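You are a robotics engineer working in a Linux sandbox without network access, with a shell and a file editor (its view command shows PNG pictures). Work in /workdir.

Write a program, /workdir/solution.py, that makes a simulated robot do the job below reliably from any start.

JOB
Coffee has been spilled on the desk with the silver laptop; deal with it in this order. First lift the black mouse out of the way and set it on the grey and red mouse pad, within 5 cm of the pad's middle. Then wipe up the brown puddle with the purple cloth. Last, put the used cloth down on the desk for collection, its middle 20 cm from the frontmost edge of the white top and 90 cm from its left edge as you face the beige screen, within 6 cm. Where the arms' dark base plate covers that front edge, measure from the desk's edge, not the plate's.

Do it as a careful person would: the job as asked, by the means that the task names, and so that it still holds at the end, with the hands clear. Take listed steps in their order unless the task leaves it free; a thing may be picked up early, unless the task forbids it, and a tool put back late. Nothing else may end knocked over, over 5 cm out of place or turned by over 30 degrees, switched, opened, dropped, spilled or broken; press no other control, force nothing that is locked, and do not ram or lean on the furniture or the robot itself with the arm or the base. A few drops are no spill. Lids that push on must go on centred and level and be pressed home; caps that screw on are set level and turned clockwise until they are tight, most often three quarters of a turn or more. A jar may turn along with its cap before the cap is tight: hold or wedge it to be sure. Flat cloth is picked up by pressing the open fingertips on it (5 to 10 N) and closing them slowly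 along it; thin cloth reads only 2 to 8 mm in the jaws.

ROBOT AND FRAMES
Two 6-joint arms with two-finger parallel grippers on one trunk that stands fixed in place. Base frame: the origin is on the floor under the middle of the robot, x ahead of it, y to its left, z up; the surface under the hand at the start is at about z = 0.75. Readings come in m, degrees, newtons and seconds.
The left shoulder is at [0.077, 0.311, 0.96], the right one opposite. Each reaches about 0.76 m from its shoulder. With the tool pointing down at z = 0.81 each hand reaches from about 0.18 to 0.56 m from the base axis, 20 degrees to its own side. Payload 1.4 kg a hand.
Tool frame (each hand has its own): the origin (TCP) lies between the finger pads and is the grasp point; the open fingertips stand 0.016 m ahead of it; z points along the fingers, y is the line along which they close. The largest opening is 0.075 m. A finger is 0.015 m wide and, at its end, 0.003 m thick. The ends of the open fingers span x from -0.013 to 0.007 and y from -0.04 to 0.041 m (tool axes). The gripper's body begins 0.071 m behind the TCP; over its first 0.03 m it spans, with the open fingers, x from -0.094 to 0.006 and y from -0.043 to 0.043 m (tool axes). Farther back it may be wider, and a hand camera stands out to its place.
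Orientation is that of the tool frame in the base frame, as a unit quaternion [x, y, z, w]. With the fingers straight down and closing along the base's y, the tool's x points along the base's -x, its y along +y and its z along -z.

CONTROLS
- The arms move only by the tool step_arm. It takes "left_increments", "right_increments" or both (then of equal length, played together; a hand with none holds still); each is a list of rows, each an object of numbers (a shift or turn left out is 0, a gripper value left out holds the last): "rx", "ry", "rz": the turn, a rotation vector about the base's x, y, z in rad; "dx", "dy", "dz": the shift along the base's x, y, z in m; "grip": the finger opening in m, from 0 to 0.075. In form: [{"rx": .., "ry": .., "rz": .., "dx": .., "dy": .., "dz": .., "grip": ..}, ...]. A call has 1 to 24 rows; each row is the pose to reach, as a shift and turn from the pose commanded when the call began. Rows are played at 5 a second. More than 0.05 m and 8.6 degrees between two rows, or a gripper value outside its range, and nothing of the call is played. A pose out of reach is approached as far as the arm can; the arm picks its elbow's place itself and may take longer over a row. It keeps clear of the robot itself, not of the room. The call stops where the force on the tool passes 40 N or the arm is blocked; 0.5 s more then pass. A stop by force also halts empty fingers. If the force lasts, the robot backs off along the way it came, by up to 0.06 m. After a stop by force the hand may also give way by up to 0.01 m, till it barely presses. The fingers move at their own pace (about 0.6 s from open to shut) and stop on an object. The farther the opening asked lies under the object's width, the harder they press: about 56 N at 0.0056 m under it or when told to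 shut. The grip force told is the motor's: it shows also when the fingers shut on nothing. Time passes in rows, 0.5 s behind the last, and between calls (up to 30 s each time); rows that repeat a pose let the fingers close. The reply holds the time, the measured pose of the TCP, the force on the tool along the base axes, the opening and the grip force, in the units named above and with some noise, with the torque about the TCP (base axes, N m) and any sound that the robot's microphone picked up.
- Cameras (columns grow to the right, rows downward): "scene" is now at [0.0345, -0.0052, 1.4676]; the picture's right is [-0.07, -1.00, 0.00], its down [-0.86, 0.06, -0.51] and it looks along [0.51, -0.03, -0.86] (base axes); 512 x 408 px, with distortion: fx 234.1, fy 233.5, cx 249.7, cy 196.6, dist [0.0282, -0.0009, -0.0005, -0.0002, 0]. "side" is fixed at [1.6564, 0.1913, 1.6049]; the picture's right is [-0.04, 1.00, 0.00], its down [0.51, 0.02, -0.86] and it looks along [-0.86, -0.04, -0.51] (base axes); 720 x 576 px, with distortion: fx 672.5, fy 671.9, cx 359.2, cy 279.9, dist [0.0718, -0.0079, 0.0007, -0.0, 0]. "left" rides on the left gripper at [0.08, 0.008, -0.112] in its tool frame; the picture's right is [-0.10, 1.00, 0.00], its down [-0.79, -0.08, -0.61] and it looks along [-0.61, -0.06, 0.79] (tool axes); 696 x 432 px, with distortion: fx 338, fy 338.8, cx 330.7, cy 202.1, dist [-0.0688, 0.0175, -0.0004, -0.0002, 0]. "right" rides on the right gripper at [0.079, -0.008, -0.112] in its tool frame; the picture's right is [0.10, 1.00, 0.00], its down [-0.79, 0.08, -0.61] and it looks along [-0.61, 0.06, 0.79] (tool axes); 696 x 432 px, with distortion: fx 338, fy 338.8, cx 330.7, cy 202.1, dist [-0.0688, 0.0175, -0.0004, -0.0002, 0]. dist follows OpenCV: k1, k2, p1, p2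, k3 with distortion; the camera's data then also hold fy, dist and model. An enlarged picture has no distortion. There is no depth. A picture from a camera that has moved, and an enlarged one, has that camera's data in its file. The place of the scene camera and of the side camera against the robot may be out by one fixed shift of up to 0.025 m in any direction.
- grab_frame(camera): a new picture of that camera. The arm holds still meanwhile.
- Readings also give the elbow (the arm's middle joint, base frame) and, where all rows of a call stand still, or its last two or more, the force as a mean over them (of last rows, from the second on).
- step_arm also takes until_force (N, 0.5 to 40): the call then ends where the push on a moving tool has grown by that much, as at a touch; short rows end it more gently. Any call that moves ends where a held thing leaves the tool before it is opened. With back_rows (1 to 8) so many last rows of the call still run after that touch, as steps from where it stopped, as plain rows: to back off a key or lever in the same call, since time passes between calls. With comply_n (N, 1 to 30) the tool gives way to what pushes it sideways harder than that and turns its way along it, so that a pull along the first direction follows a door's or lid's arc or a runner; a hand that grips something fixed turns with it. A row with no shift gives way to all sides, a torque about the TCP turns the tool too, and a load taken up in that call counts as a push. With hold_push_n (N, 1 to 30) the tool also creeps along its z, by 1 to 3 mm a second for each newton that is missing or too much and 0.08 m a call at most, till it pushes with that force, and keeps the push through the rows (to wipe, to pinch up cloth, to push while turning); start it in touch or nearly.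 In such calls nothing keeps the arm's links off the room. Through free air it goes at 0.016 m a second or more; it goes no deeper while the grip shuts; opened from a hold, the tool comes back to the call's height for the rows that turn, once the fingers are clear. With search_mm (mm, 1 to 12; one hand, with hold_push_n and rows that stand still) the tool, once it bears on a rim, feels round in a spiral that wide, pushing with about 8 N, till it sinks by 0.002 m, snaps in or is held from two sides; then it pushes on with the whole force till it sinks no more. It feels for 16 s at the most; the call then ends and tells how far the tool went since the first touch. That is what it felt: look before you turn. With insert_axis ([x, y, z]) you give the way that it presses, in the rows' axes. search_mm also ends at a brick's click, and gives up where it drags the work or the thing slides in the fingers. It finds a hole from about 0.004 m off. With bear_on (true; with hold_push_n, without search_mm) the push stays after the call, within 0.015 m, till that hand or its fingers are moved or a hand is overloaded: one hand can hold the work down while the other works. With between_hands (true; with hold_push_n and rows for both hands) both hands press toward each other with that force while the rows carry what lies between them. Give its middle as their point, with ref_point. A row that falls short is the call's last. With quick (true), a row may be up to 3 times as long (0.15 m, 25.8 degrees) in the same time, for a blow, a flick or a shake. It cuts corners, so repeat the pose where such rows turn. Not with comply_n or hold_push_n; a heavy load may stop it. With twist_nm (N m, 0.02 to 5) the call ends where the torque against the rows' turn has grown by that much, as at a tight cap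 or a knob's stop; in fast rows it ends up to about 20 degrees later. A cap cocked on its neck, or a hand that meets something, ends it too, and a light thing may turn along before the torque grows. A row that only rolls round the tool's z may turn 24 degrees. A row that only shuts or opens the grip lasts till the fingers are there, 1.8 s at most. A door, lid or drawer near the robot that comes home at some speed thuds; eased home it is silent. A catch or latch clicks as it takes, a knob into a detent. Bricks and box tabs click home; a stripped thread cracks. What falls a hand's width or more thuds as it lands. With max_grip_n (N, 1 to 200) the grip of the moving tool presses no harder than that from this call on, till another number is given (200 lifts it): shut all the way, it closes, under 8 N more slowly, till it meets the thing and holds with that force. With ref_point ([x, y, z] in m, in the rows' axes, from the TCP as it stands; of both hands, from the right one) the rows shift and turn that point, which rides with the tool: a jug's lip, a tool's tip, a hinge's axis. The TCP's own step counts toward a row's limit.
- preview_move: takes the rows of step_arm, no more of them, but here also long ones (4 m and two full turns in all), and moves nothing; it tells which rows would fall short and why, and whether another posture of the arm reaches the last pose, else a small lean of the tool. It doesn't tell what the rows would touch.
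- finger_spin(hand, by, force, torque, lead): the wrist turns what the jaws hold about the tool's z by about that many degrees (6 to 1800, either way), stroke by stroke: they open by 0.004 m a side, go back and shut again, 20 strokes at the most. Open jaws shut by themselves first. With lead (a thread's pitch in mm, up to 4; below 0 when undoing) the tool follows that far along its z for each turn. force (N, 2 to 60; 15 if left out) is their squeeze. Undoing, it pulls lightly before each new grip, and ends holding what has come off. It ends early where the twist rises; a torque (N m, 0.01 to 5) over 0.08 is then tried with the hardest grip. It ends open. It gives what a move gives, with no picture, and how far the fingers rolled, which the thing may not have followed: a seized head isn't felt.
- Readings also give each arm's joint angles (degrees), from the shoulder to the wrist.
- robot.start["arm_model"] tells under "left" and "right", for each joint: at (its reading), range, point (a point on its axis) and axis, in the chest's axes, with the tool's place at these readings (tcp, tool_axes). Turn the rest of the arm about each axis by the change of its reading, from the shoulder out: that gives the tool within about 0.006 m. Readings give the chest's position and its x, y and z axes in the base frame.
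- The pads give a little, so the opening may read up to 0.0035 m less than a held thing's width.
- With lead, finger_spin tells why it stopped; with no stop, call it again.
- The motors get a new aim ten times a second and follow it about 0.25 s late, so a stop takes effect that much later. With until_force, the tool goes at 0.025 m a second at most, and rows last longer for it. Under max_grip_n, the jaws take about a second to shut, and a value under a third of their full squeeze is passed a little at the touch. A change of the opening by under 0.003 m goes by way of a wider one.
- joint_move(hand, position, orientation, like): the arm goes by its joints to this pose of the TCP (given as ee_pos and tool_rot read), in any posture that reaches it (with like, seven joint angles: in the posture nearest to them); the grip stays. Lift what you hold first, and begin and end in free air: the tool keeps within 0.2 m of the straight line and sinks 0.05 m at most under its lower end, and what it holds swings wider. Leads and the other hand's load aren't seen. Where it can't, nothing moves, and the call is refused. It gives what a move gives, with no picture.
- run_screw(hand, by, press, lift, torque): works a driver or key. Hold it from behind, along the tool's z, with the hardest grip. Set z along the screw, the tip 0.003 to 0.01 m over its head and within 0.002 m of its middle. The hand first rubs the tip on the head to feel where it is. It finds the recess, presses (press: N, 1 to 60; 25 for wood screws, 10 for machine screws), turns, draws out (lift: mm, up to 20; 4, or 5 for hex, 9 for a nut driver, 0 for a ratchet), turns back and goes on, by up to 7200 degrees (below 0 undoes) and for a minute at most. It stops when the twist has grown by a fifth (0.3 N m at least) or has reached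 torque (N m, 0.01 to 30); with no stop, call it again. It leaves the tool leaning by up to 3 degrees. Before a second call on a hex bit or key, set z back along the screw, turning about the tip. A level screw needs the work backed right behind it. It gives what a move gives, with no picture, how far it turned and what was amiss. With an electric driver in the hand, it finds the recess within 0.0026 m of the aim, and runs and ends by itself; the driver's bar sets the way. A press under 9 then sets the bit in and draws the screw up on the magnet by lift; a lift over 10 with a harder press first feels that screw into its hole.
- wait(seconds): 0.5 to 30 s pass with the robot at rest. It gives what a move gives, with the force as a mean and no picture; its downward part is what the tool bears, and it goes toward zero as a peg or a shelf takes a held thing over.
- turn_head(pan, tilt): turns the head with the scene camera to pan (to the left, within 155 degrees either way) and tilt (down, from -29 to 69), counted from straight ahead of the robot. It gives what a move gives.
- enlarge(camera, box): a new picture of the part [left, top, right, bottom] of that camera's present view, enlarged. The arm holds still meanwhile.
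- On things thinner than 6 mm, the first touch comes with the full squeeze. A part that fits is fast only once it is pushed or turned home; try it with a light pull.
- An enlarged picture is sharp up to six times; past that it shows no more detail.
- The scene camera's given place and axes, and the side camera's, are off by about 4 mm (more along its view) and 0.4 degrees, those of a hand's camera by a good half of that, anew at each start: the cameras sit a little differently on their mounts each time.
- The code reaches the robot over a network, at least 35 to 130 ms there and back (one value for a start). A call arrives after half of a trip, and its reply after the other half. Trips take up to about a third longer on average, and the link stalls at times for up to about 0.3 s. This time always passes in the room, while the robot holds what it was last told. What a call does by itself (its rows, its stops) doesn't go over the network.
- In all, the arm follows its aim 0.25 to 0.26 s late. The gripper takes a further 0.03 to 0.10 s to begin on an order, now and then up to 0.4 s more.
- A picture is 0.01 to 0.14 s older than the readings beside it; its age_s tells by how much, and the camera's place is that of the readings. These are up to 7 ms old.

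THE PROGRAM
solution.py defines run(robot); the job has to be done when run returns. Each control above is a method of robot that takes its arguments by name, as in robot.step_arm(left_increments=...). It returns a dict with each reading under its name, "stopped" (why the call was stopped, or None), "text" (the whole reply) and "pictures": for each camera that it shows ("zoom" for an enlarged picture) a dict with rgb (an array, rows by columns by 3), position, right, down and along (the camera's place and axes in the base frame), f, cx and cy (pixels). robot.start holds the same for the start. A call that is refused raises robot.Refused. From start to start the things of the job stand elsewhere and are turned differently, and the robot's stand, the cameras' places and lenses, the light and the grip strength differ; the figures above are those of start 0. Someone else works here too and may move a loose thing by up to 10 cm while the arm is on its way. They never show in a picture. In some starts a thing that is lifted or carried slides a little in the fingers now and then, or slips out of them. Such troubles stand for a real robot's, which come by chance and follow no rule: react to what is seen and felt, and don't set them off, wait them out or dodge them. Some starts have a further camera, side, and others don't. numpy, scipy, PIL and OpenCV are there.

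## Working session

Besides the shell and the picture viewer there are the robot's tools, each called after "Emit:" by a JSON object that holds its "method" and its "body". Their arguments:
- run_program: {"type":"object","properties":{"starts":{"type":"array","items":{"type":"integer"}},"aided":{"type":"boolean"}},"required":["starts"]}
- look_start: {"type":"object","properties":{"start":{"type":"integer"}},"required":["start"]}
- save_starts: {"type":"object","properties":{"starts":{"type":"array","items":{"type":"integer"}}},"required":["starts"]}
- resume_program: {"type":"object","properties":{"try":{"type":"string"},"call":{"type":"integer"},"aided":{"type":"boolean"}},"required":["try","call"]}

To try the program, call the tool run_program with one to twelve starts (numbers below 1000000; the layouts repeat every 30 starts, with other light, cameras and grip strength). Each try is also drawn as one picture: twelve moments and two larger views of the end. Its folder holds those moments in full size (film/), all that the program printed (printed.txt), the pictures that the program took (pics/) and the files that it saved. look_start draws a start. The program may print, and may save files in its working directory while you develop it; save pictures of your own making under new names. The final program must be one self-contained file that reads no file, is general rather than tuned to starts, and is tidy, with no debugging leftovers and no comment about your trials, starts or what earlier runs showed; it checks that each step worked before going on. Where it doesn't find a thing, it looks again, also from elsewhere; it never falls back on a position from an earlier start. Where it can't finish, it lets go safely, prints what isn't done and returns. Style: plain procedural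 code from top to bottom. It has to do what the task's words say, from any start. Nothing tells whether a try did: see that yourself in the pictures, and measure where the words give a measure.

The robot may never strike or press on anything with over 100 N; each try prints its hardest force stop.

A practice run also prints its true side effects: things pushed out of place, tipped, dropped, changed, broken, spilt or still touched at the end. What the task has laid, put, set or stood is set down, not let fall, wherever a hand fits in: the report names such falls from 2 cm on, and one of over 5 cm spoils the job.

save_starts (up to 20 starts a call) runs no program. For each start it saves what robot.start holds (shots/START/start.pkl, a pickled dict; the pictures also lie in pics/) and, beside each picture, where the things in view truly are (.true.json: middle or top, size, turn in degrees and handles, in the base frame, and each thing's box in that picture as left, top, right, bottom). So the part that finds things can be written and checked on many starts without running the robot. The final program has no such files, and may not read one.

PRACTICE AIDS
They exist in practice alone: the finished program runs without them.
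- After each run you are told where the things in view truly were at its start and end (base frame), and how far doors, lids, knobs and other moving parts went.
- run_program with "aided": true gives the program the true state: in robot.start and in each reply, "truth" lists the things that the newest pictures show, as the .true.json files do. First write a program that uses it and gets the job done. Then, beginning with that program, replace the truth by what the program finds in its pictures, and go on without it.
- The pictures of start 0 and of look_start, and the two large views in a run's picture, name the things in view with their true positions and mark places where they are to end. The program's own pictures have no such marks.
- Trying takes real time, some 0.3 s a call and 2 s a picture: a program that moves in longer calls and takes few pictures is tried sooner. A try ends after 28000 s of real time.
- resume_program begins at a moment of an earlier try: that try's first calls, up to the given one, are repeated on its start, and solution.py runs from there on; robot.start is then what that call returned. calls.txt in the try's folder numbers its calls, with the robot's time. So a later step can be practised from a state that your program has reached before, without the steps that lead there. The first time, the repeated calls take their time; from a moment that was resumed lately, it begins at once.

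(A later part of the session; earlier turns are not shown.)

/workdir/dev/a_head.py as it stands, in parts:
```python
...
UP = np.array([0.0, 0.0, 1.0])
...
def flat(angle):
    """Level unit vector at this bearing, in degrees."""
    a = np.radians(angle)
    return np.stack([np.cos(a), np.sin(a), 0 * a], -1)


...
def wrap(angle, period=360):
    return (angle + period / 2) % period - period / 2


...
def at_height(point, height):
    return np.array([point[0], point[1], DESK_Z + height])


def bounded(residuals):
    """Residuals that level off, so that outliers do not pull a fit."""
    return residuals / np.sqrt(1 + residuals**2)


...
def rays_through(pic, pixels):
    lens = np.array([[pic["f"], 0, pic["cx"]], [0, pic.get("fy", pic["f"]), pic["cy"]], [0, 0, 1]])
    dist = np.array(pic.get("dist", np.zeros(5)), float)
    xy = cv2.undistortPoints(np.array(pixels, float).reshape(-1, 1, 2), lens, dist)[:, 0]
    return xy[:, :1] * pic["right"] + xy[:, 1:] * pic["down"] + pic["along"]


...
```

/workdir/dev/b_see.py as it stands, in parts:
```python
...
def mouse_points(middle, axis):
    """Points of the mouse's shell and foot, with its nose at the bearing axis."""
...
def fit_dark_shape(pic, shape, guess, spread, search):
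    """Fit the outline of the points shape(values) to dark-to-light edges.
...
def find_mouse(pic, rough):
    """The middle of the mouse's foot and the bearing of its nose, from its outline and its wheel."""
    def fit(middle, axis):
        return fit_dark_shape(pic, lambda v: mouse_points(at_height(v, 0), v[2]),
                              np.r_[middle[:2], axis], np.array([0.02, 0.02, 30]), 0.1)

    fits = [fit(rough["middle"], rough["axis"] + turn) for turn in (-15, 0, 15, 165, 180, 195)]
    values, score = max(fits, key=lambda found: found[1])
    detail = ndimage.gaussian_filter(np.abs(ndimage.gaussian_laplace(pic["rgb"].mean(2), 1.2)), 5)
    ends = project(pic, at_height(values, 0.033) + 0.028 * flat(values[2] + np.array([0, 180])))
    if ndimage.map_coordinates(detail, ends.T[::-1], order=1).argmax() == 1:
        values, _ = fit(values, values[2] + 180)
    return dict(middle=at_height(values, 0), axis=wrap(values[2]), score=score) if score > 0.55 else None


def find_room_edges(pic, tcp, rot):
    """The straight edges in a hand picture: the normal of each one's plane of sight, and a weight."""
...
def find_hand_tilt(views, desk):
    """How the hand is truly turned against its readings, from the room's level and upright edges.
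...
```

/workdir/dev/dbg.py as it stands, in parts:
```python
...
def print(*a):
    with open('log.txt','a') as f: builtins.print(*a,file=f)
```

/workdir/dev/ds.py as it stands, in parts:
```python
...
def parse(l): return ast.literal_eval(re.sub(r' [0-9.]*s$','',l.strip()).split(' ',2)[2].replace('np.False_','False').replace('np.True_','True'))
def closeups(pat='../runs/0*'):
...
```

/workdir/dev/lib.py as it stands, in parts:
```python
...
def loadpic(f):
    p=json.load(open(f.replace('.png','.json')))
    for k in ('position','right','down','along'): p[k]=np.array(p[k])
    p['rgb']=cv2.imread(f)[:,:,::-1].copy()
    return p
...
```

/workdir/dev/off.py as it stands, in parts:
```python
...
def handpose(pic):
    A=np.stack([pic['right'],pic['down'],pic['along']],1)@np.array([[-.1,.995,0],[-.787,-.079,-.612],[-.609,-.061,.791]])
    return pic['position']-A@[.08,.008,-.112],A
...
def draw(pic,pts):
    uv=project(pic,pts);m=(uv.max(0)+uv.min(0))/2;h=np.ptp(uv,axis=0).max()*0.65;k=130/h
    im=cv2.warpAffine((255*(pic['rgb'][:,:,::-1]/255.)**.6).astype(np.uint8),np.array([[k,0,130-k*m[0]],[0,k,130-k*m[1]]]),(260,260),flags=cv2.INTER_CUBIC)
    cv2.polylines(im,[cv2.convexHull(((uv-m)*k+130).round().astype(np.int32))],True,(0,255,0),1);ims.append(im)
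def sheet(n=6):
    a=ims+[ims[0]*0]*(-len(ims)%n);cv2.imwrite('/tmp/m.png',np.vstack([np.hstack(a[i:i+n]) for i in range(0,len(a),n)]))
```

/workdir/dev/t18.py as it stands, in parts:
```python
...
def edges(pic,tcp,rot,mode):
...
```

View /tmp/m.png

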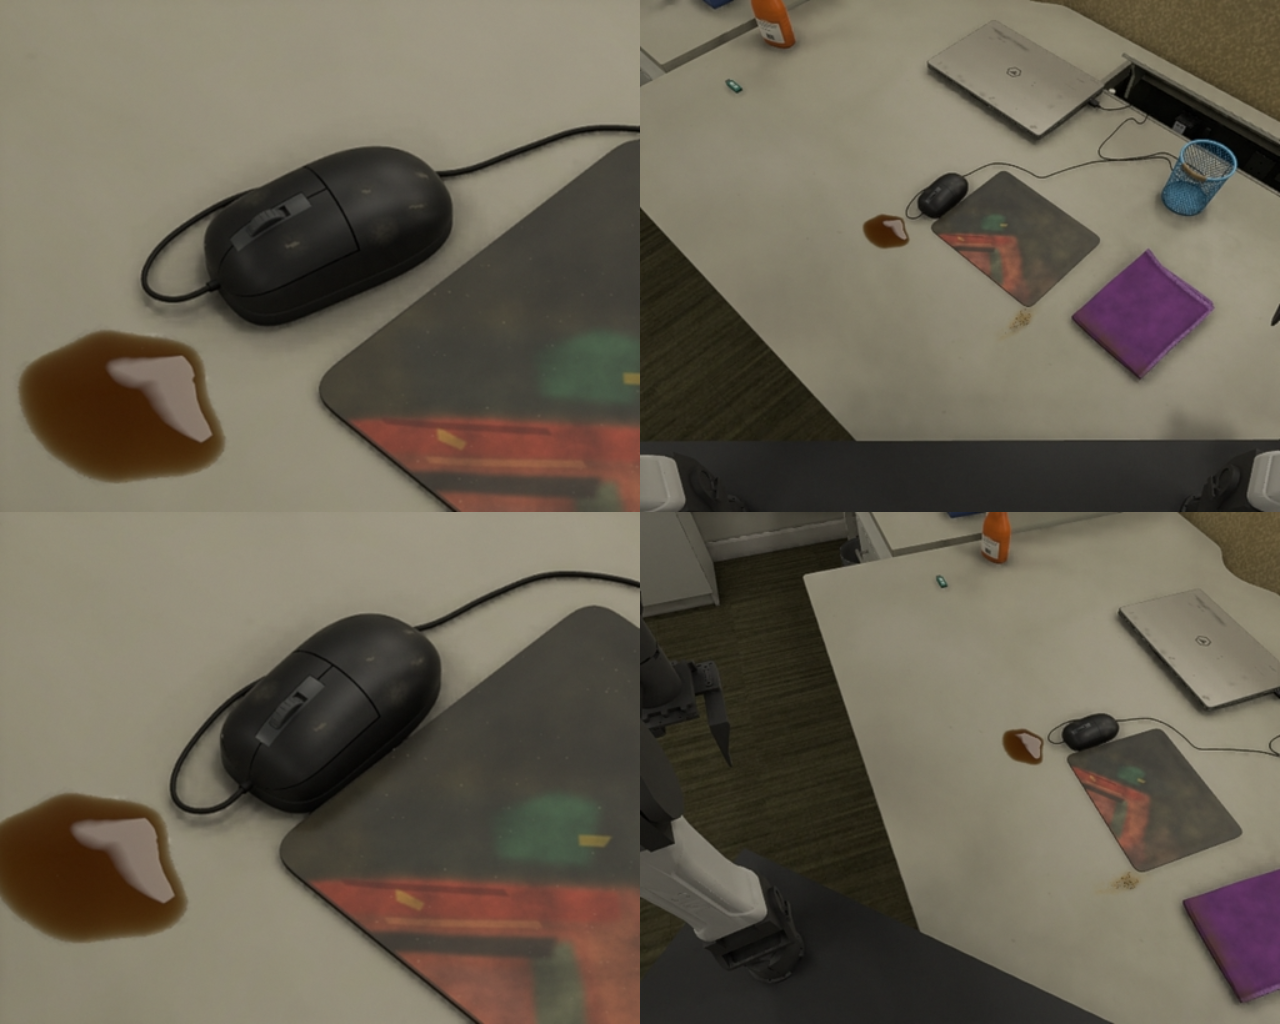

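```bash
cd /workdir/dev; cat ds.py; for f in t15.py t16.py t17.py t18.py; do echo "--- $f"; cat $f; done; sed -n 14,62p ../runs/014_start71/log.txt | cut -c1-190 | grep -v 'find_room\|find_pad\|rough'
```

```text
from off import *
import ast,re,json,os
def parse(l): return ast.literal_eval(re.sub(r' [0-9.]*s$','',l.strip()).split(' ',2)[2].replace('np.False_','False').replace('np.True_','True'))
def closeups(pat='../runs/0*'):
    out=[]
    for d in sorted(glob.glob(pat)):
        if not os.path.exists(d+'/log.txt') or int(d.split('/')[-1][:3])<7 or '007_start45' in d: continue
        L=open(d+'/log.txt').read().split('\n')
        err=np.array([parse(l) for l in L if 'find_head_error [' in l][0])
        roughs=[r for l in L if 'find_mouse_roughly' in l for r in parse(l)[:3]]
        Z=[f for f in sorted(glob.glob(d+'/pics/*zoom.png'))]
        i=0
        for r in roughs:
            r=dict(middle=np.array(r['middle']),axis=r['axis'])
            while i<len(Z):
                j=json.load(open(Z[i].replace('png','json')));i+=1
                dep=(r['middle']-j['position'])@np.array(j['along'])
                if abs(256/j['f']*dep-0.15)<0.015:
                    out.append((Z[i-1][8:].replace('/pics',''),corrected(loadpic(Z[i-1]),err),r));break
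    return out
--- t15.py
from ds import *
A=[];B=[]
for d in sorted(glob.glob('../runs/0[01][8901]_*')):
    if not os.path.exists(d+'/log.txt'): continue
    L=open(d+'/log.txt').read().split('\n')
    t=[parse(l) for l in L if 'find_hand_tilt [' in l][-1];s=[parse(l) for l in L if 'find_hand_shift [' in l][-1]
    hp=loadpic(sorted(glob.glob(d+'/pics/*left.png'))[-1]);tcp,R=handpose(hp)
    A.append(np.cross(t,R[:,2])@R);B.append(np.array(s)@R);print(d[8:],np.degrees(t)@R,B[-1]*1000)
A=np.array(A);B=np.array(B)
for i in(0,1):
    k=A[:,i]@B[:,i]/(A[:,i]@A[:,i]);print(i,k,np.sqrt(np.mean(B[:,i]**2)),np.sqrt(np.mean((B[:,i]-k*A[:,i])**2)))
for s in(4,5,15):
    T=truth(s)['mouse'];m=at_height(T['centre'],0);out=bearing(m-ARM_BASE['left']);ask=wrap(T['yaw']+90-out,180)
    side=flat(out-np.copysign(90,ask));P=mouse_points(m,T['yaw']+90);c=P[(P@side).argmax()]
    print(s,ask,(c-m)@flat(out),(c-m)@side,[round(float(strain('left',at_height(c-.008*flat(out),.02),tool(out+np.copysign(y,ask),45))[0]),4) for y in(0,12,24,30)])
--- t16.py
from ds import *
rng=np.random.default_rng(1);bad=0;N=0
C=closeups('../runs/0[01][8901]*')
for d in sorted(set(n.split('/')[0] for n,_,_ in C)):
    L=open('../runs/'+d+'/log.txt').read().split('\n')
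    desk=[parse(l) for l in L if 'find_desk {' in l][0]
    F=sorted(glob.glob('../runs/'+d+'/pics/*left.png'))[1:]
    for pair in zip(F[::2],F[1::2]):
        k=pair[0].split('/')[-1]
        ms=[find_mouse(c[1],c[2]) for c in C if c[0].startswith(d+'/') and c[0].split('/')[1]<k and c[2]['middle'][0]>.4]
        m=[x for x in ms if x][-1]
        views=[];e=np.zeros(3);o=[];P=[]
        for f in pair:
            hp=loadpic(f);tcp,R=handpose(hp);views.append(find_room_edges(hp,tcp,R));t=find_hand_tilt(views,desk)
            P.append((hp,tcp,t))
            e=find_hand_shift(hp,tcp,t,m,e);o.append(f'{np.degrees(t)} {None if e is None else e*1000}')
            if e is None: break
        if e is None or np.abs(P[0][2]-P[1][2]).max()>.012 or '32' in d or '39' in d: print(d,o)
        for i in range(6):
            off=flat(rng.uniform(0,360))*rng.uniform(.015,.1);m2=dict(middle=m['middle']+off,axis=m['axis']+rng.uniform(-15,15)*(i%2));g=np.zeros(3);N+=1
            for hp,tcp,t in P:
                g=find_hand_shift(hp,tcp,t,m2,g)
                if g is None: break
            if g is not None and np.linalg.norm(g-e-off)>.01: bad+=1;print('   false',(g-e-off)*1000,(g-e-off)@flat(m['axis']+90)*1000)
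print(bad,N, find_hand_tilt([np.zeros((0,4))],desk))
--- t17.py
from ds import *
T=[]
for d,fs in(('011_start32',('023','036')),('010_start78',('020','023'))):
    L=open('../runs/'+d+'/log.txt').read().split('\n');desk=[parse(l) for l in L if 'find_desk {' in l][0]
    C=closeups('../runs/'+d);m=find_mouse(*C[0][1:])
    for f in fs:
        hp=loadpic(f'../runs/{d}/pics/{f}_left.png');tcp,R=handpose(hp);E=find_room_edges(hp,tcp,R)
        t=find_hand_tilt([E],desk)
        if d[-1]=='2' and f=='023': t=np.radians([2.3,-.9,5.1])
        print(d,f,np.degrees(t),tcp*1000,hp['age_s'],len(E))
        im=(255*(hp['rgb'][:,:,::-1]/255.)**.6).astype(np.uint8).copy()
        room=np.stack([flat(desk['axis']),flat(desk['axis']+90),UP])@Rotation.from_rotvec(t).as_matrix()
        for ends in cv2.createLineSegmentDetector().detect((255*(hp["rgb"].mean(2)/255)**.6).astype(np.uint8))[0].reshape(-1,2,2):
            if np.linalg.norm(ends[0]-ends[1])>22:
                n=np.cross(*rays_through(hp,ends));a=np.abs(room@n)/np.linalg.norm(n)
                cv2.line(im,*[tuple(int(x) for x in e) for e in ends],[(0,0,255),(0,255,0),(255,0,0)][a.argmin()] if a.min()<.008 else (255,255,255),1)
        pts=tcp+(mouse_points(m['middle'],m['axis'])-tcp-[-.004,-.0015,.0015])@Rotation.from_rotvec(t).as_matrix()
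        cv2.polylines(im,[cv2.convexHull(project(hp,pts).round().astype(np.int32))],True,(0,255,255),1)
        T.append(im)
cv2.imwrite('/tmp/m.png',np.vstack([np.hstack(T[:2]),np.hstack(T[2:])]))
--- t18.py
from ds import *
def edges(pic,tcp,rot,mode):
    grey=(255*(pic["rgb"].mean(2)/255)**0.6).astype(np.uint8)
    lsd=cv2.createLineSegmentDetector()
    if mode==1: grey=cv2.createCLAHE(3,(6,4)).apply(grey)
    if mode==2: lsd=cv2.createLineSegmentDetector(scale=0.6,quant=0.7)
    if mode==3: lsd=cv2.createLineSegmentDetector(quant=0.7)
    gripper = project(pic, tcp + np.r_[JAW_OUTLINE, JAW_OUTLINE[::-1] * [1, -1, 1]] @ rot.T).astype(np.float32);E=[]
    for ends in lsd.detect(grey)[0].reshape(-1,2,2):
        length = np.linalg.norm(ends[0] - ends[1])
        if length > 22 and cv2.pointPolygonTest(gripper, ends.mean(0).tolist(), True) < -8:
            normal = np.cross(*rays_through(pic, ends));E.append(np.r_[normal / np.linalg.norm(normal), np.sqrt(length / 40)])
    return np.array(E)
D=[]
for d in sorted(glob.glob('../runs/0[01][8901]_*')):
    if not os.path.exists(d+'/log.txt'): continue
    L=open(d+'/log.txt').read().split('\n');desk=[parse(l) for l in L if 'find_desk {' in l][0]
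    F=[loadpic(f) for f in sorted(glob.glob(d+'/pics/*left.png'))[-2:]]
    t=np.degrees([[find_hand_tilt([edges(p,*handpose(p),m)],desk) for p in F] for m in range(4)])
    D.append(np.linalg.norm(t[:,0]-t[:,1],axis=1))
    if np.ptp(t.reshape(-1,3),axis=0).max()>1.5: print(d[8:],*t.reshape(4,6))
np.set_printoptions(precision=2);print(np.mean(D,0),np.max(D,0))

T=[]
for f in sorted(glob.glob('../runs/009_start48/pics/*left.png'))[1:]:
    p=loadpic(f);tcp,rot=handpose(p);im=(255*(p['rgb'][:,:,::-1]/255.)**.6).astype(np.uint8).copy()
    cv2.polylines(im,[project(p, tcp + np.r_[JAW_OUTLINE, JAW_OUTLINE[::-1] * [1, -1, 1]] @ rot.T).astype(np.int32)],True,(0,255,0));T.append(im)
cv2.imwrite('/tmp/m.png',np.hstack(T))
  = plan_grasp {'place': [0.4984, 0.3976, 0.768], 'pitch': 35.0, 'along': -0.009} 0.0s
>> pick_mouse ['left', {'middle': [0.504, 0.3906, 0.75], 'axis': -51.2384, 'score': 0.9306}, {'place': [0.4984, 0.3976, 0.768], 'pitch': 35.0, 'along': -0.009}, {'axis': -0.0362, 'spot': [0.
    21.9 l n=19 p=[0.443 0.465 0.847] e=[-2.1  0.2  4.8] lat=-1.5 er=0.4 tilt=35 F=[-3.3, -4.5, 0.1] gap=0.0751 gf=0.1  
  = find_hand_tilt [-0.1192, 0.0508, 0.0635] 0.0s
  = hand_fit [[-0.0128, 0.007, -0.0131, -1.2284], 0.3681]
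  = find_hand_shift None 0.1s
<< pick_mouse False 0.1s
    23.2 l n=3 p=[0.443 0.465 0.88 ] e=[ 0.4  0.1 -9.8] lat=0.4 er=0.5 tilt=35 F=[-1.5, -1.1, -1.0] gap=0.0751 gf=0.1  
    27.4 l n=18 p=[0.259 0.406 1.008] e=[5.1 2.2 8.2] lat=-0.4 er=1.1 tilt=1 F=[4.1, 3.3, 1.8] gap=0.0751 gf=0.0  
  = find_mouse {'middle': [0.5439, 0.3406, 0.75], 'axis': -51.1181, 'score': 0.9306} 0.3s
  = plan_grasp {'place': [0.5383, 0.3476, 0.768], 'pitch': 35.0, 'along': -0.009} 0.0s
>> pick_mouse ['left', {'middle': [0.5439, 0.3406, 0.75], 'axis': -51.1181, 'score': 0.9306}, {'place': [0.5383, 0.3476, 0.768], 'pitch': 35.0, 'along': -0.009}, {'axis': -0.0362, 'spot': [0
    32.5 l n=19 p=[0.479 0.413 0.844] e=[-5.9 -1.5  1.9] lat=-5.6 er=0.9 tilt=35 F=[-5.9, -4.2, 0.6] gap=0.0751 gf=0.1  
    33.3 l n=1 p=[0.486 0.416 0.842] e=[ 1.7  1.5 -0.4] lat=2.2 er=0.7 tilt=35 F=[-4.2, -2.4, -0.1] gap=0.0751 gf=0.0  
  = find_hand_tilt [-0.1119, 0.0662, 0.0593] 0.0s
  = hand_fit [[-0.001, 0.0004, 0.0039, -1.1014], 0.8472]
  = find_hand_shift [-0.001, 0.0004, 0.0039] 0.1s
    34.4 l n=2 p=[0.516 0.382 0.806] e=[3.9 1.5 5.1] lat=4.6 er=1.1 tilt=34 F=[-3.6, -0.9, 3.1] gap=0.0751 gf=0.1  
    35.1 l n=1 p=[0.511 0.38  0.8  ] e=[-1.  -0.3 -1.4] lat=-1.2 er=0.4 tilt=33 F=[1.1, 1.0, 1.9] gap=0.0751 gf=0.1  
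  = find_hand_tilt [-0.1048, 0.0748, 0.0518] 0.0s
  = hand_fit [[-0.0023, 0.0032, -0.0, -1.2405], 0.8542]
  = find_hand_shift [-0.0023, 0.0032, -0.0] 0.1s
    36.6 l n=3 p=[0.521 0.359 0.798] e=[-4.8 -3.5 -2.9] lat=-6.3 er=0.7 tilt=33 F=[-4.9, -0.6, 0.4] gap=0.0751 gf=0.0  
    37.4 l n=1 p=[0.528 0.363 0.801] e=[1.7 0.3 0. ] lat=1.5 er=0.4 tilt=33 F=[-4.2, -2.4, 1.1] gap=0.0751 gf=0.1  
    38.1 l n=1 p=[0.528 0.363 0.801] e=[2.4 0.9 0.5] lat=2.5 er=0.3 tilt=33 F=[2.3, 0.0, 1.2] gap=0.0751 gf=0.0  
    38.9 l n=1 p=[0.527 0.363 0.8  ] e=[ 0.7  0.5 -0.3] lat=0.8 er=0.3 tilt=34 F=[1.8, 1.1, 0.9] gap=0.0751 gf=0.2  
    40.1 l n=3 p=[0.532 0.354 0.788] e=[-1.8  0.9  3.4] lat=-0.5 er=0.5 tilt=34 F=[-1.0, -0.3, 1.0] gap=0.0751 gf=0.1  
    40.9 l n=1 p=[0.532 0.352 0.782] e=[-1.  -1.  -2.4] lat=-1.7 er=0.2 tilt=34 F=[-7.5, -2.1, 2.0] gap=0.0751 gf=0.0  
    41.7 l n=1 p=[0.533 0.353 0.784] e=[ 0.1 -0.2 -0.7] lat=-0.1 er=0.1 tilt=33 F=[-5.8, -1.6, 0.6] gap=0.0751 gf=0.0  
    42.7 l n=2 p=[0.536 0.348 0.772] e=[-2.7  1.2 -1.1] lat=-1.6 er=0.5 tilt=33 F=[-4.6, -0.4, 1.0] gap=0.0751 gf=0.1  
    43.5 l n=1 p=[0.542 0.347 0.774] e=[4.  0.  1.1] lat=3.4 er=0.7 tilt=34 F=[1.6, 1.0, 1.4] gap=0.0751 gf=0.0  
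    44.3 l n=1 p=[0.54  0.348 0.773] e=[ 1.2  0.4 -0.3] lat=1.2 er=0.2 tilt=33 F=[1.9, 0.8, 0.2] gap=0.0751 gf=0.0  
>> touch_down ['left', [0.5405, 0.3444, 0.768], 'rot', 0.025]
    45.1 l n=1 p=[0.541 0.344 0.771] e=[ 0.2 -0.3  4. ] lat=0.4 er=0.4 tilt=34 F=[-6.2, 0.3, 2.7] gap=0.0751 gf=0.0  
    46.1 l n=1 p=[0.541 0.344 0.77 ] e=[0.2 0.1 5.3] lat=0.8 er=0.4 tilt=34 F=[-3.7, -0.8, 5.7] gap=0.075 gf=0.0  
<< touch_down None 0.0s
    47.6 l n=2 p=[0.542 0.344 0.77 ]  tilt=34 F=[-5.2, -0.7, 4.2] gap=0.0622 gf=28.5  
<< pick_mouse True 0.3s
>> carry_mouse ['left', {'place': [0.5383, 0.3476, 0.768], 'pitch': 35.0, 'along': -0.009}, [0.5983, -0.003, 0.75]]
    49.0 l n=4 p=[0.531 0.342 0.78 ] e=[-11.3  -2.1 -26.6] lat=-13.7 er=3.3 tilt=32 F=[0.2, 0.0, -2.8] gap=0.0622 gf=28.4  
    50.2 l n=3 p=[0.542 0.344 0.808] e=[0.  0.1 1.7] lat=0.3 er=0.1 tilt=34 F=[1.4, 1.1, -3.4] gap=0.0622 gf=29.0  
    52.1 l n=5 p=[0.558 0.25  0.815] e=[-31.9 248.4   9. ] lat=200.8 er=18.8 tilt=34 F=[-1.6, -0.7, -0.5] gap=0.0307 gf=0.1 stopped in row 5 (left hand): the held thing left the tool; the co
<< carry_mouse None 0.0s
    53.5 l n=4 p=[0.557 0.251 0.88 ] e=[ -1.7   1.3 -10.4] lat=-1.5 er=0.9 tilt=33 F=[-1.1, -0.3, -2.7] gap=0.0001 gf=21.8  
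```

```bash
cd /workdir/dev; cat off.py; sed -i 's/parse(l)\[:3\]/parse(l)[:4]/' ds.py; cat > t20.py <<'E'
from ds import *
import time
from multiprocessing import Pool
C=closeups('../runs/0[01]*')
def fm(pic,rough,turns,search):
    fits=[fit_dark_shape(pic, lambda v: mouse_points(at_height(v, 0), v[2]), np.r_[rough['middle'][:2], rough['axis']+t], np.array([0.02, 0.02, 30]), search) for t in turns]
    return max(fits,key=lambda f:f[1])
V=[((-15,0,15,165,180,195),0.1),(range(0,360,15),0.3),(range(0,360,20),0.3),(range(0,360,20),0.2),(range(0,360,40),0.3)]
def work(i):
    n,pic,r=C[i]; return [fm(pic,r,*v) for v in V]
if __name__=='__main__':
    t=time.time();work(0);print(len(C),time.time()-t)
    with Pool(8) as P: R=P.map(work,range(len(C)))
    pickle.dump(([ (c[0],c[2]) for c in C],R),open('/tmp/t20.pkl','wb'))
    for (n,_,r),res in zip(C,R):
        s=np.array([x[1] for x in res]);v=np.array([x[0] for x in res])
        if s.max()>.45 and (s.min()<.62 or np.ptp(v[:,:2],axis=0).max()>.004 or np.abs(wrap(v[:,2]-v[0,2],180)).max()>4): print(n,r['middle'][:2],' | '.join(f'{x[0]:.3f} {x[1]:.3f} {wrap(x[2]):.0f} {y:.2f}' for x,y in res))
E
nproc; OMP_NUM_THREADS=1 timeout 570 python3 t20.py
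```

```text
exec(open('a_head.py').read()+open('b_see.py').read()+open('c_move.py').read()+open('d_job.py').read())
from lib import loadpic,truth
import glob,time
np.set_printoptions(precision=1,suppress=True,linewidth=200)
def fake(pose_l,pose_r):
    from reach import ik
    for h,(p,R) in (('left',pose_l),('right',pose_r)):
        L,q=ik(h,p,R);now[h+'_ee_pos']=p;now[h+'_tool_rot']=Rotation.from_matrix(R).as_quat()
        now[h+'_elbow']=ARM_BASE[h]+flat(q[0])*(.02+.264*np.sin(np.radians(q[1])))+UP*(.96+.264*np.cos(np.radians(q[1])))
    return arm_points()
PK={h:(ARM_BASE[h]+.22*flat(a)+UP,tool(a)) for h,a in(('left',28),('right',-28))}
def handpose(pic):
    A=np.stack([pic['right'],pic['down'],pic['along']],1)@np.array([[-.1,.995,0],[-.787,-.079,-.612],[-.609,-.061,.791]])
    return pic['position']-A@[.08,.008,-.112],A
ims=[]
def draw(pic,pts):
    uv=project(pic,pts);m=(uv.max(0)+uv.min(0))/2;h=np.ptp(uv,axis=0).max()*0.65;k=130/h
    im=cv2.warpAffine((255*(pic['rgb'][:,:,::-1]/255.)**.6).astype(np.uint8),np.array([[k,0,130-k*m[0]],[0,k,130-k*m[1]]]),(260,260),flags=cv2.INTER_CUBIC)
    cv2.polylines(im,[cv2.convexHull(((uv-m)*k+130).round().astype(np.int32))],True,(0,255,0),1);ims.append(im)
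def sheet(n=6):
    a=ims+[ims[0]*0]*(-len(ims)%n);cv2.imwrite('/tmp/m.png',np.vstack([np.hstack(a[i:i+n]) for i in range(0,len(a),n)]))
2
217 3.2486860752105713Traceback (most recent call last):
  File "/workdir/dev/t20.py", line 14, in <module>
    pickle.dump(([ (c[0],c[2]) for c in C],R),open('/tmp/t20.pkl','wb'))
    ^^^^^^
NameError: name 'pickle' is not defined. Did you forget to import 'pickle'?
```

```bash
cd /workdir/dev; sed -i 's/^import time/import time,pickle/; s/Pool(8)/Pool(2)/' t20.py; time OMP_NUM_THREADS=1 timeout 570 python3 t20.py
```

```text
217 3.5432534217834473
009_start48/142_zoom.png [ 0.6 -0. ] 0.608 -0.044 -35 0.73 | 0.608 -0.044 -35 0.73 | 0.608 -0.044 -35 0.73 | 0.608 -0.044 -35 0.73 | 0.613 -0.048 144 0.71
010_start120/071_zoom.png [ 0.7 -0.1] 0.659 -0.056 151 0.67 | 0.659 -0.056 151 0.67 | 0.653 -0.053 152 0.68 | 0.653 -0.053 152 0.68 | 0.659 -0.056 151 0.67
011_start75/146_zoom.png [ 0.6 -0. ] 0.663 -0.013 -29 0.69 | 0.659 -0.011 -28 0.70 | 0.663 -0.013 -30 0.69 | 0.663 -0.013 -30 0.69 | 0.663 -0.013 -30 0.69
011_start94/024_zoom.png [0.7 0. ] 0.690 0.044 131 0.65 | 0.690 0.043 -43 0.78 | 0.689 0.043 138 0.77 | 0.690 0.043 -42 0.78 | 0.689 0.043 141 0.77
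012_start78/062_zoom.png [ 0.6 -0. ] 0.611 -0.047 144 0.75 | 0.611 -0.047 144 0.75 | 0.606 -0.044 -37 0.77 | 0.606 -0.044 -37 0.77 | 0.606 -0.044 -37 0.77
012_start78/063_zoom.png [ 0.6 -0. ] 0.606 -0.044 -36 0.74 | 0.606 -0.044 -35 0.72 | 0.611 -0.047 144 0.76 | 0.611 -0.047 144 0.76 | 0.606 -0.044 -37 0.72
012_start94/030_zoom.png [0.7 0. ] 0.677 0.051 134 0.48 | 0.689 0.040 -40 0.78 | 0.689 0.040 -40 0.78 | 0.689 0.040 -40 0.78 | 0.689 0.040 -40 0.78
014_start214/032_zoom.png [0.7 0. ] 0.673 0.045 -53 0.43 | 0.685 0.035 -42 0.92 | 0.685 0.035 -42 0.91 | 0.685 0.035 -42 0.89 | 0.685 0.035 -42 0.91
014_start214/039_zoom.png [0.7 0. ] 0.655 0.031 -116 0.34 | 0.682 0.033 -42 0.90 | 0.682 0.033 -42 0.90 | 0.682 0.033 -42 0.89 | 0.682 0.033 -42 0.90
014_start214/044_zoom.png [0.7 0. ] 0.672 0.030 97 0.38 | 0.687 0.037 -42 0.88 | 0.687 0.037 -42 0.88 | 0.687 0.037 -42 0.88 | 0.687 0.037 -42 0.88
real	6m33.377s
user	12m12.429s
sys	0m0.304s
```

```bash
cd /workdir/dev; python3 - <<'E'
s=open('b_see.py').read()
s=s.replace('np.array([0.02, 0.02, 30]), 0.1)','np.array([0.02, 0.02, 30]), 0.3)').replace('for turn in (-15, 0, 15, 165, 180, 195)]','for turn in range(0, 360, 20)]')
open('b_see.py','w').write(s)
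E
cat > t21.py <<'E'
from ds import *
def looks(pat):
    out=[]
    for d in sorted(glob.glob(pat)):
        if not os.path.exists(d+'/log.txt'): continue
        L=open(d+'/log.txt').read().split('\n');F=sorted(glob.glob(d+'/pics/*left.png'))[1:];i=0
        desk=[parse(l) for l in L if 'find_desk {' in l][0]
        for l in L:
            if l.startswith('>> pick_mouse') or l.startswith('>> turn_mouse'):
                m=ast.literal_eval(l.split(' ',2)[2])[1];m['middle']=np.array(m['middle']);out.append((d[8:],m,desk,[]))
            if 'find_hand_tilt' in l: out[-1][3].append(F[i]);i+=1
    return out
def hs(pic,tcp,tilt,mouse,guess,search):
    def shape(v):
        shell = mouse_points(mouse["middle"], mouse["axis"] + v[3])
        return tcp + (shell - tcp - v[:3]) @ Rotation.from_rotvec(tilt).as_matrix()
    v,s=fit_dark_shape(pic, shape, np.r_[guess, 0], np.array([0.01, 0.01, 0.007, 2]), search)
    return v,s,shape
if __name__=='__main__':
  N=0;S=[]
  for n,m,desk,F in looks('../runs/01[1-4]_*'):
    views=[];e=np.zeros(3)
    for k,f in enumerate(F):
        hp=loadpic(f);tcp,R=handpose(hp);views.append(find_room_edges(hp,tcp,R));t=find_hand_tilt(views,desk)
        res=[hs(hp,tcp,t,m,e,s) for s in (0.45,0.25,0.1)];s=np.array([r[1] for r in res]);N+=1;S.append(s.max())
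        if s.min()<.62:
            print(n,k,f[-12:],' | '.join(f'{r[0][:3]*1000} {r[1]:.2f}' for r in res))
            draw(hp,res[0][2](res[0][0]));draw(hp,res[s.argmax()][2](res[s.argmax()][0]))
        e=res[s.argmax()][0][:3]
  print(N,np.sort(S)[:12]*100);sheet()
E
OMP_NUM_THREADS=1 python3 t21.py
```

```text
011_start32 1 023_left.png [ 9.2  7.2 21.9] 0.40 | [ 4.3  0.1 11.5] 0.14 | [-3.9 -9.6 -2.6] 0.15
011_start39 0 022_left.png [-11.6   1.2  19.1] 0.78 | [-11.6   1.2  19.1] 0.78 | [ 6.5 -4.3 -0.9] 0.35
011_start39 0 033_left.png [-11.8   1.4  19.4] 0.79 | [-11.8   1.4  19.4] 0.79 | [11.3 -0.2 -2.6] 0.36
011_start39 0 045_left.png [-11.8   0.9  19.3] 0.78 | [-11.8   0.9  19.3] 0.78 | [10.6 -2.2 -2.8] 0.36
012_start69 0 023_left.png [-6.9 -0.6 19.2] 0.74 | [-6.8 -0.7 19.1] 0.75 | [ 2.1 -3.3  1.1] 0.31
014_start62 1 025_left.png [ 7.  16.1 29. ] 0.47 | [ 2.6 -0.5 10.2] 0.11 | [-4.5 -8.5 -3.4] 0.17
014_start62 1 037_left.png [ 3.4 16.  28. ] 0.58 | [-1.3  3.  13.6] 0.13 | [-8.6 11.  -1.3] 0.12
014_start63 0 021_left.png [-2.6 -4.3 -1.4] 0.06 | [ -2.9   8.9 -10.9] 0.10 | [-9.3 -6.2 -9.9] 0.13
014_start71 0 021_left.png [-12.5   6.6 -13.1] 0.37 | [-15.5  11.1 -11.2] 0.38 | [ -5.6  13.8 -11.2] 0.38
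124 [13.2 38.2 39.6 47.2 57.6 66.7 67.4 72.2 72.2 72.9 72.9 73.6]
```

View /tmp/m.png

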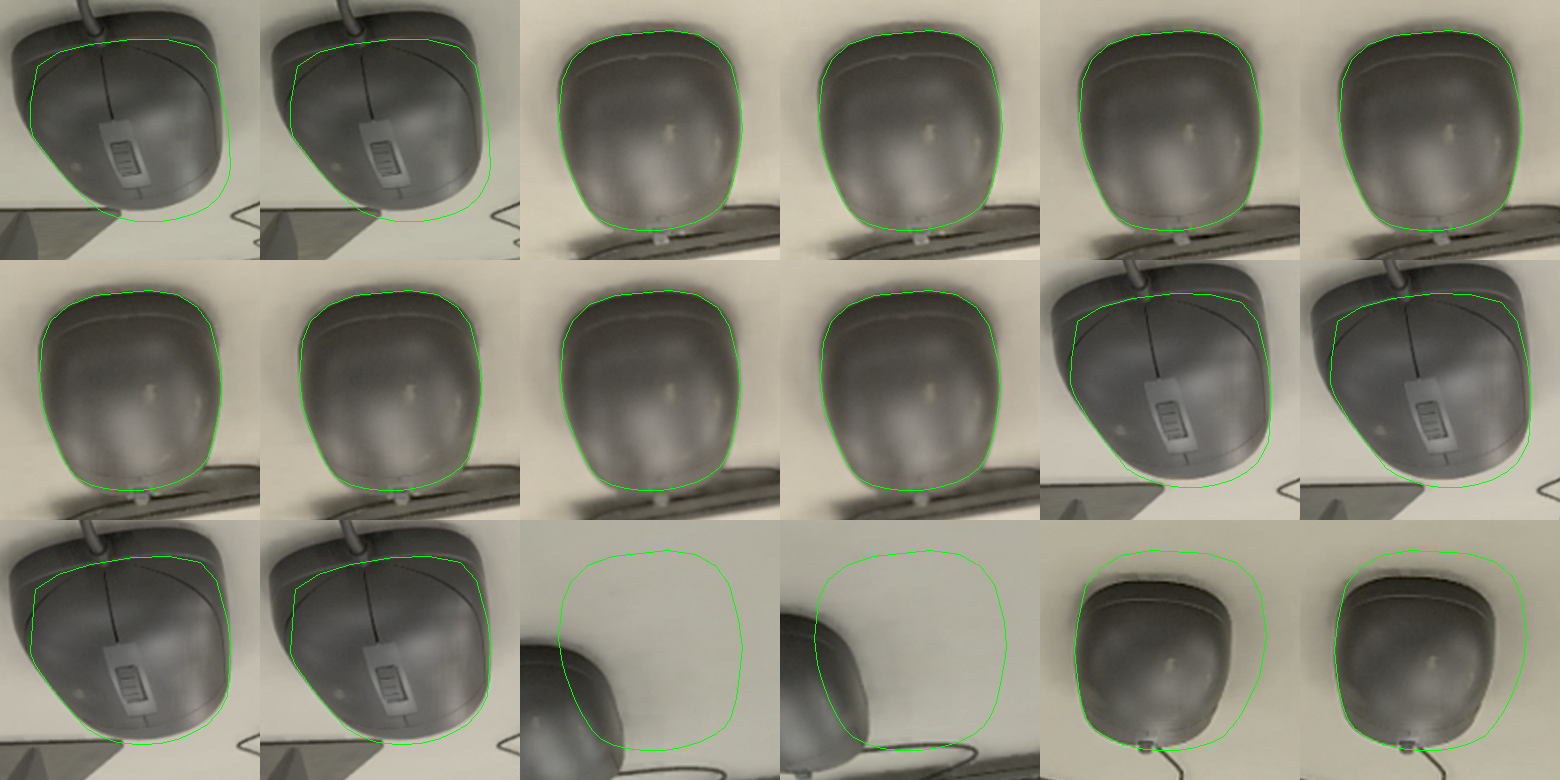

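```bash
cd /workdir/dev; cat > t22.py <<'E'
from t21 import *
tilts = np.radians(np.stack(np.meshgrid(*[np.arange(-9, 10)] * 3), -1).reshape(-1, 3))
T=[]
for n,m,desk,F in looks('../runs/014_start62')+looks('../runs/011_start32'):
    room = np.stack([flat(desk["axis"]), flat(desk["axis"] + 90), UP])
    def misfit(tilt, edges, scale):
        askew = np.abs(room @ Rotation.from_rotvec(tilt).as_matrix() @ edges[:, :3].T).min(-2)
        return np.concatenate([edges[:, 3] * bounded(askew / scale), tilt / 0.04], -1)
    views=[]
    for f in F:
        hp=loadpic(f);tcp,R=handpose(hp);views.append(find_room_edges(hp,tcp,R))
        g=tilts[(misfit(tilts,np.concatenate(views),.012)**2).sum(1).argmin()];t=find_hand_tilt(views,desk)
        print(n,f[-12:],len(views[-1]),np.degrees(g),np.degrees(t),np.degrees(find_hand_tilt(views[-1:],desk)))
        im=(255*(hp['rgb'][:,:,::-1]/255.)**.6).astype(np.uint8).copy()
        rm=room@Rotation.from_rotvec(t).as_matrix()
        for ends in cv2.createLineSegmentDetector().detect((255*(hp["rgb"].mean(2)/255)**.6).astype(np.uint8))[0].reshape(-1,2,2):
            if np.linalg.norm(ends[0]-ends[1])>22:
                nn=np.cross(*rays_through(hp,ends));a=np.abs(rm@nn)/np.linalg.norm(nn)
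                cv2.line(im,*[tuple(int(x) for x in e) for e in ends],[(0,0,255),(0,255,0),(255,0,0)][a.argmin()] if a.min()<.008 else (255,255,255),2)
        T.append(im)
cv2.imwrite('/tmp/m.png',np.vstack([np.hstack(T[:2]),np.hstack(T[4:6])]))
E
python3 t22.py
```

```text
014_start62 023_left.png 95 [1. 0. 3.] [ 1.5 -0.6  4.7] [ 1.5 -0.6  4.7]
014_start62 025_left.png 103 [ 2. -1.  5.] [ 2.2 -1.8  4.8] [ 2.  -5.   4.9]
014_start62 035_left.png 87 [1. 0. 3.] [ 1.4 -0.6  4.8] [ 1.4 -0.6  4.8]
014_start62 037_left.png 97 [ 2. -5.  5.] [ 2.  -5.   4.8] [ 2.  -5.   4.8]
014_start62 047_left.png 94 [1. 0. 3.] [ 1.5 -0.7  4.8] [ 1.5 -0.7  4.8]
014_start62 051_left.png 101 [ 2. -1.  6.] [ 1.7 -0.6  5. ] [ 1.7 -0.6  5. ]
014_start62 083_left.png 101 [ 1. -2.  6.] [ 0.6 -1.7  5.5] [ 0.6 -1.7  5.5]
014_start62 085_left.png 102 [ 1. -2.  6.] [ 0.7 -1.9  5.3] [ 0.7 -1.9  5.3]
011_start32 021_left.png 88 [1. 0. 3.] [ 1.5 -0.5  5.1] [ 1.5 -0.5  5.1]
011_start32 023_left.png 103 [ 2. -1.  5.] [ 2.3 -0.8  5.1] [ 2.1 -4.2  5.2]
011_start32 032_left.png 89 [1. 0. 3.] [ 1.5 -0.5  5.1] [ 1.5 -0.5  5.1]
011_start32 036_left.png 100 [ 2. -1.  6.] [ 1.7 -0.6  4.8] [ 1.7 -0.6  4.8]
```

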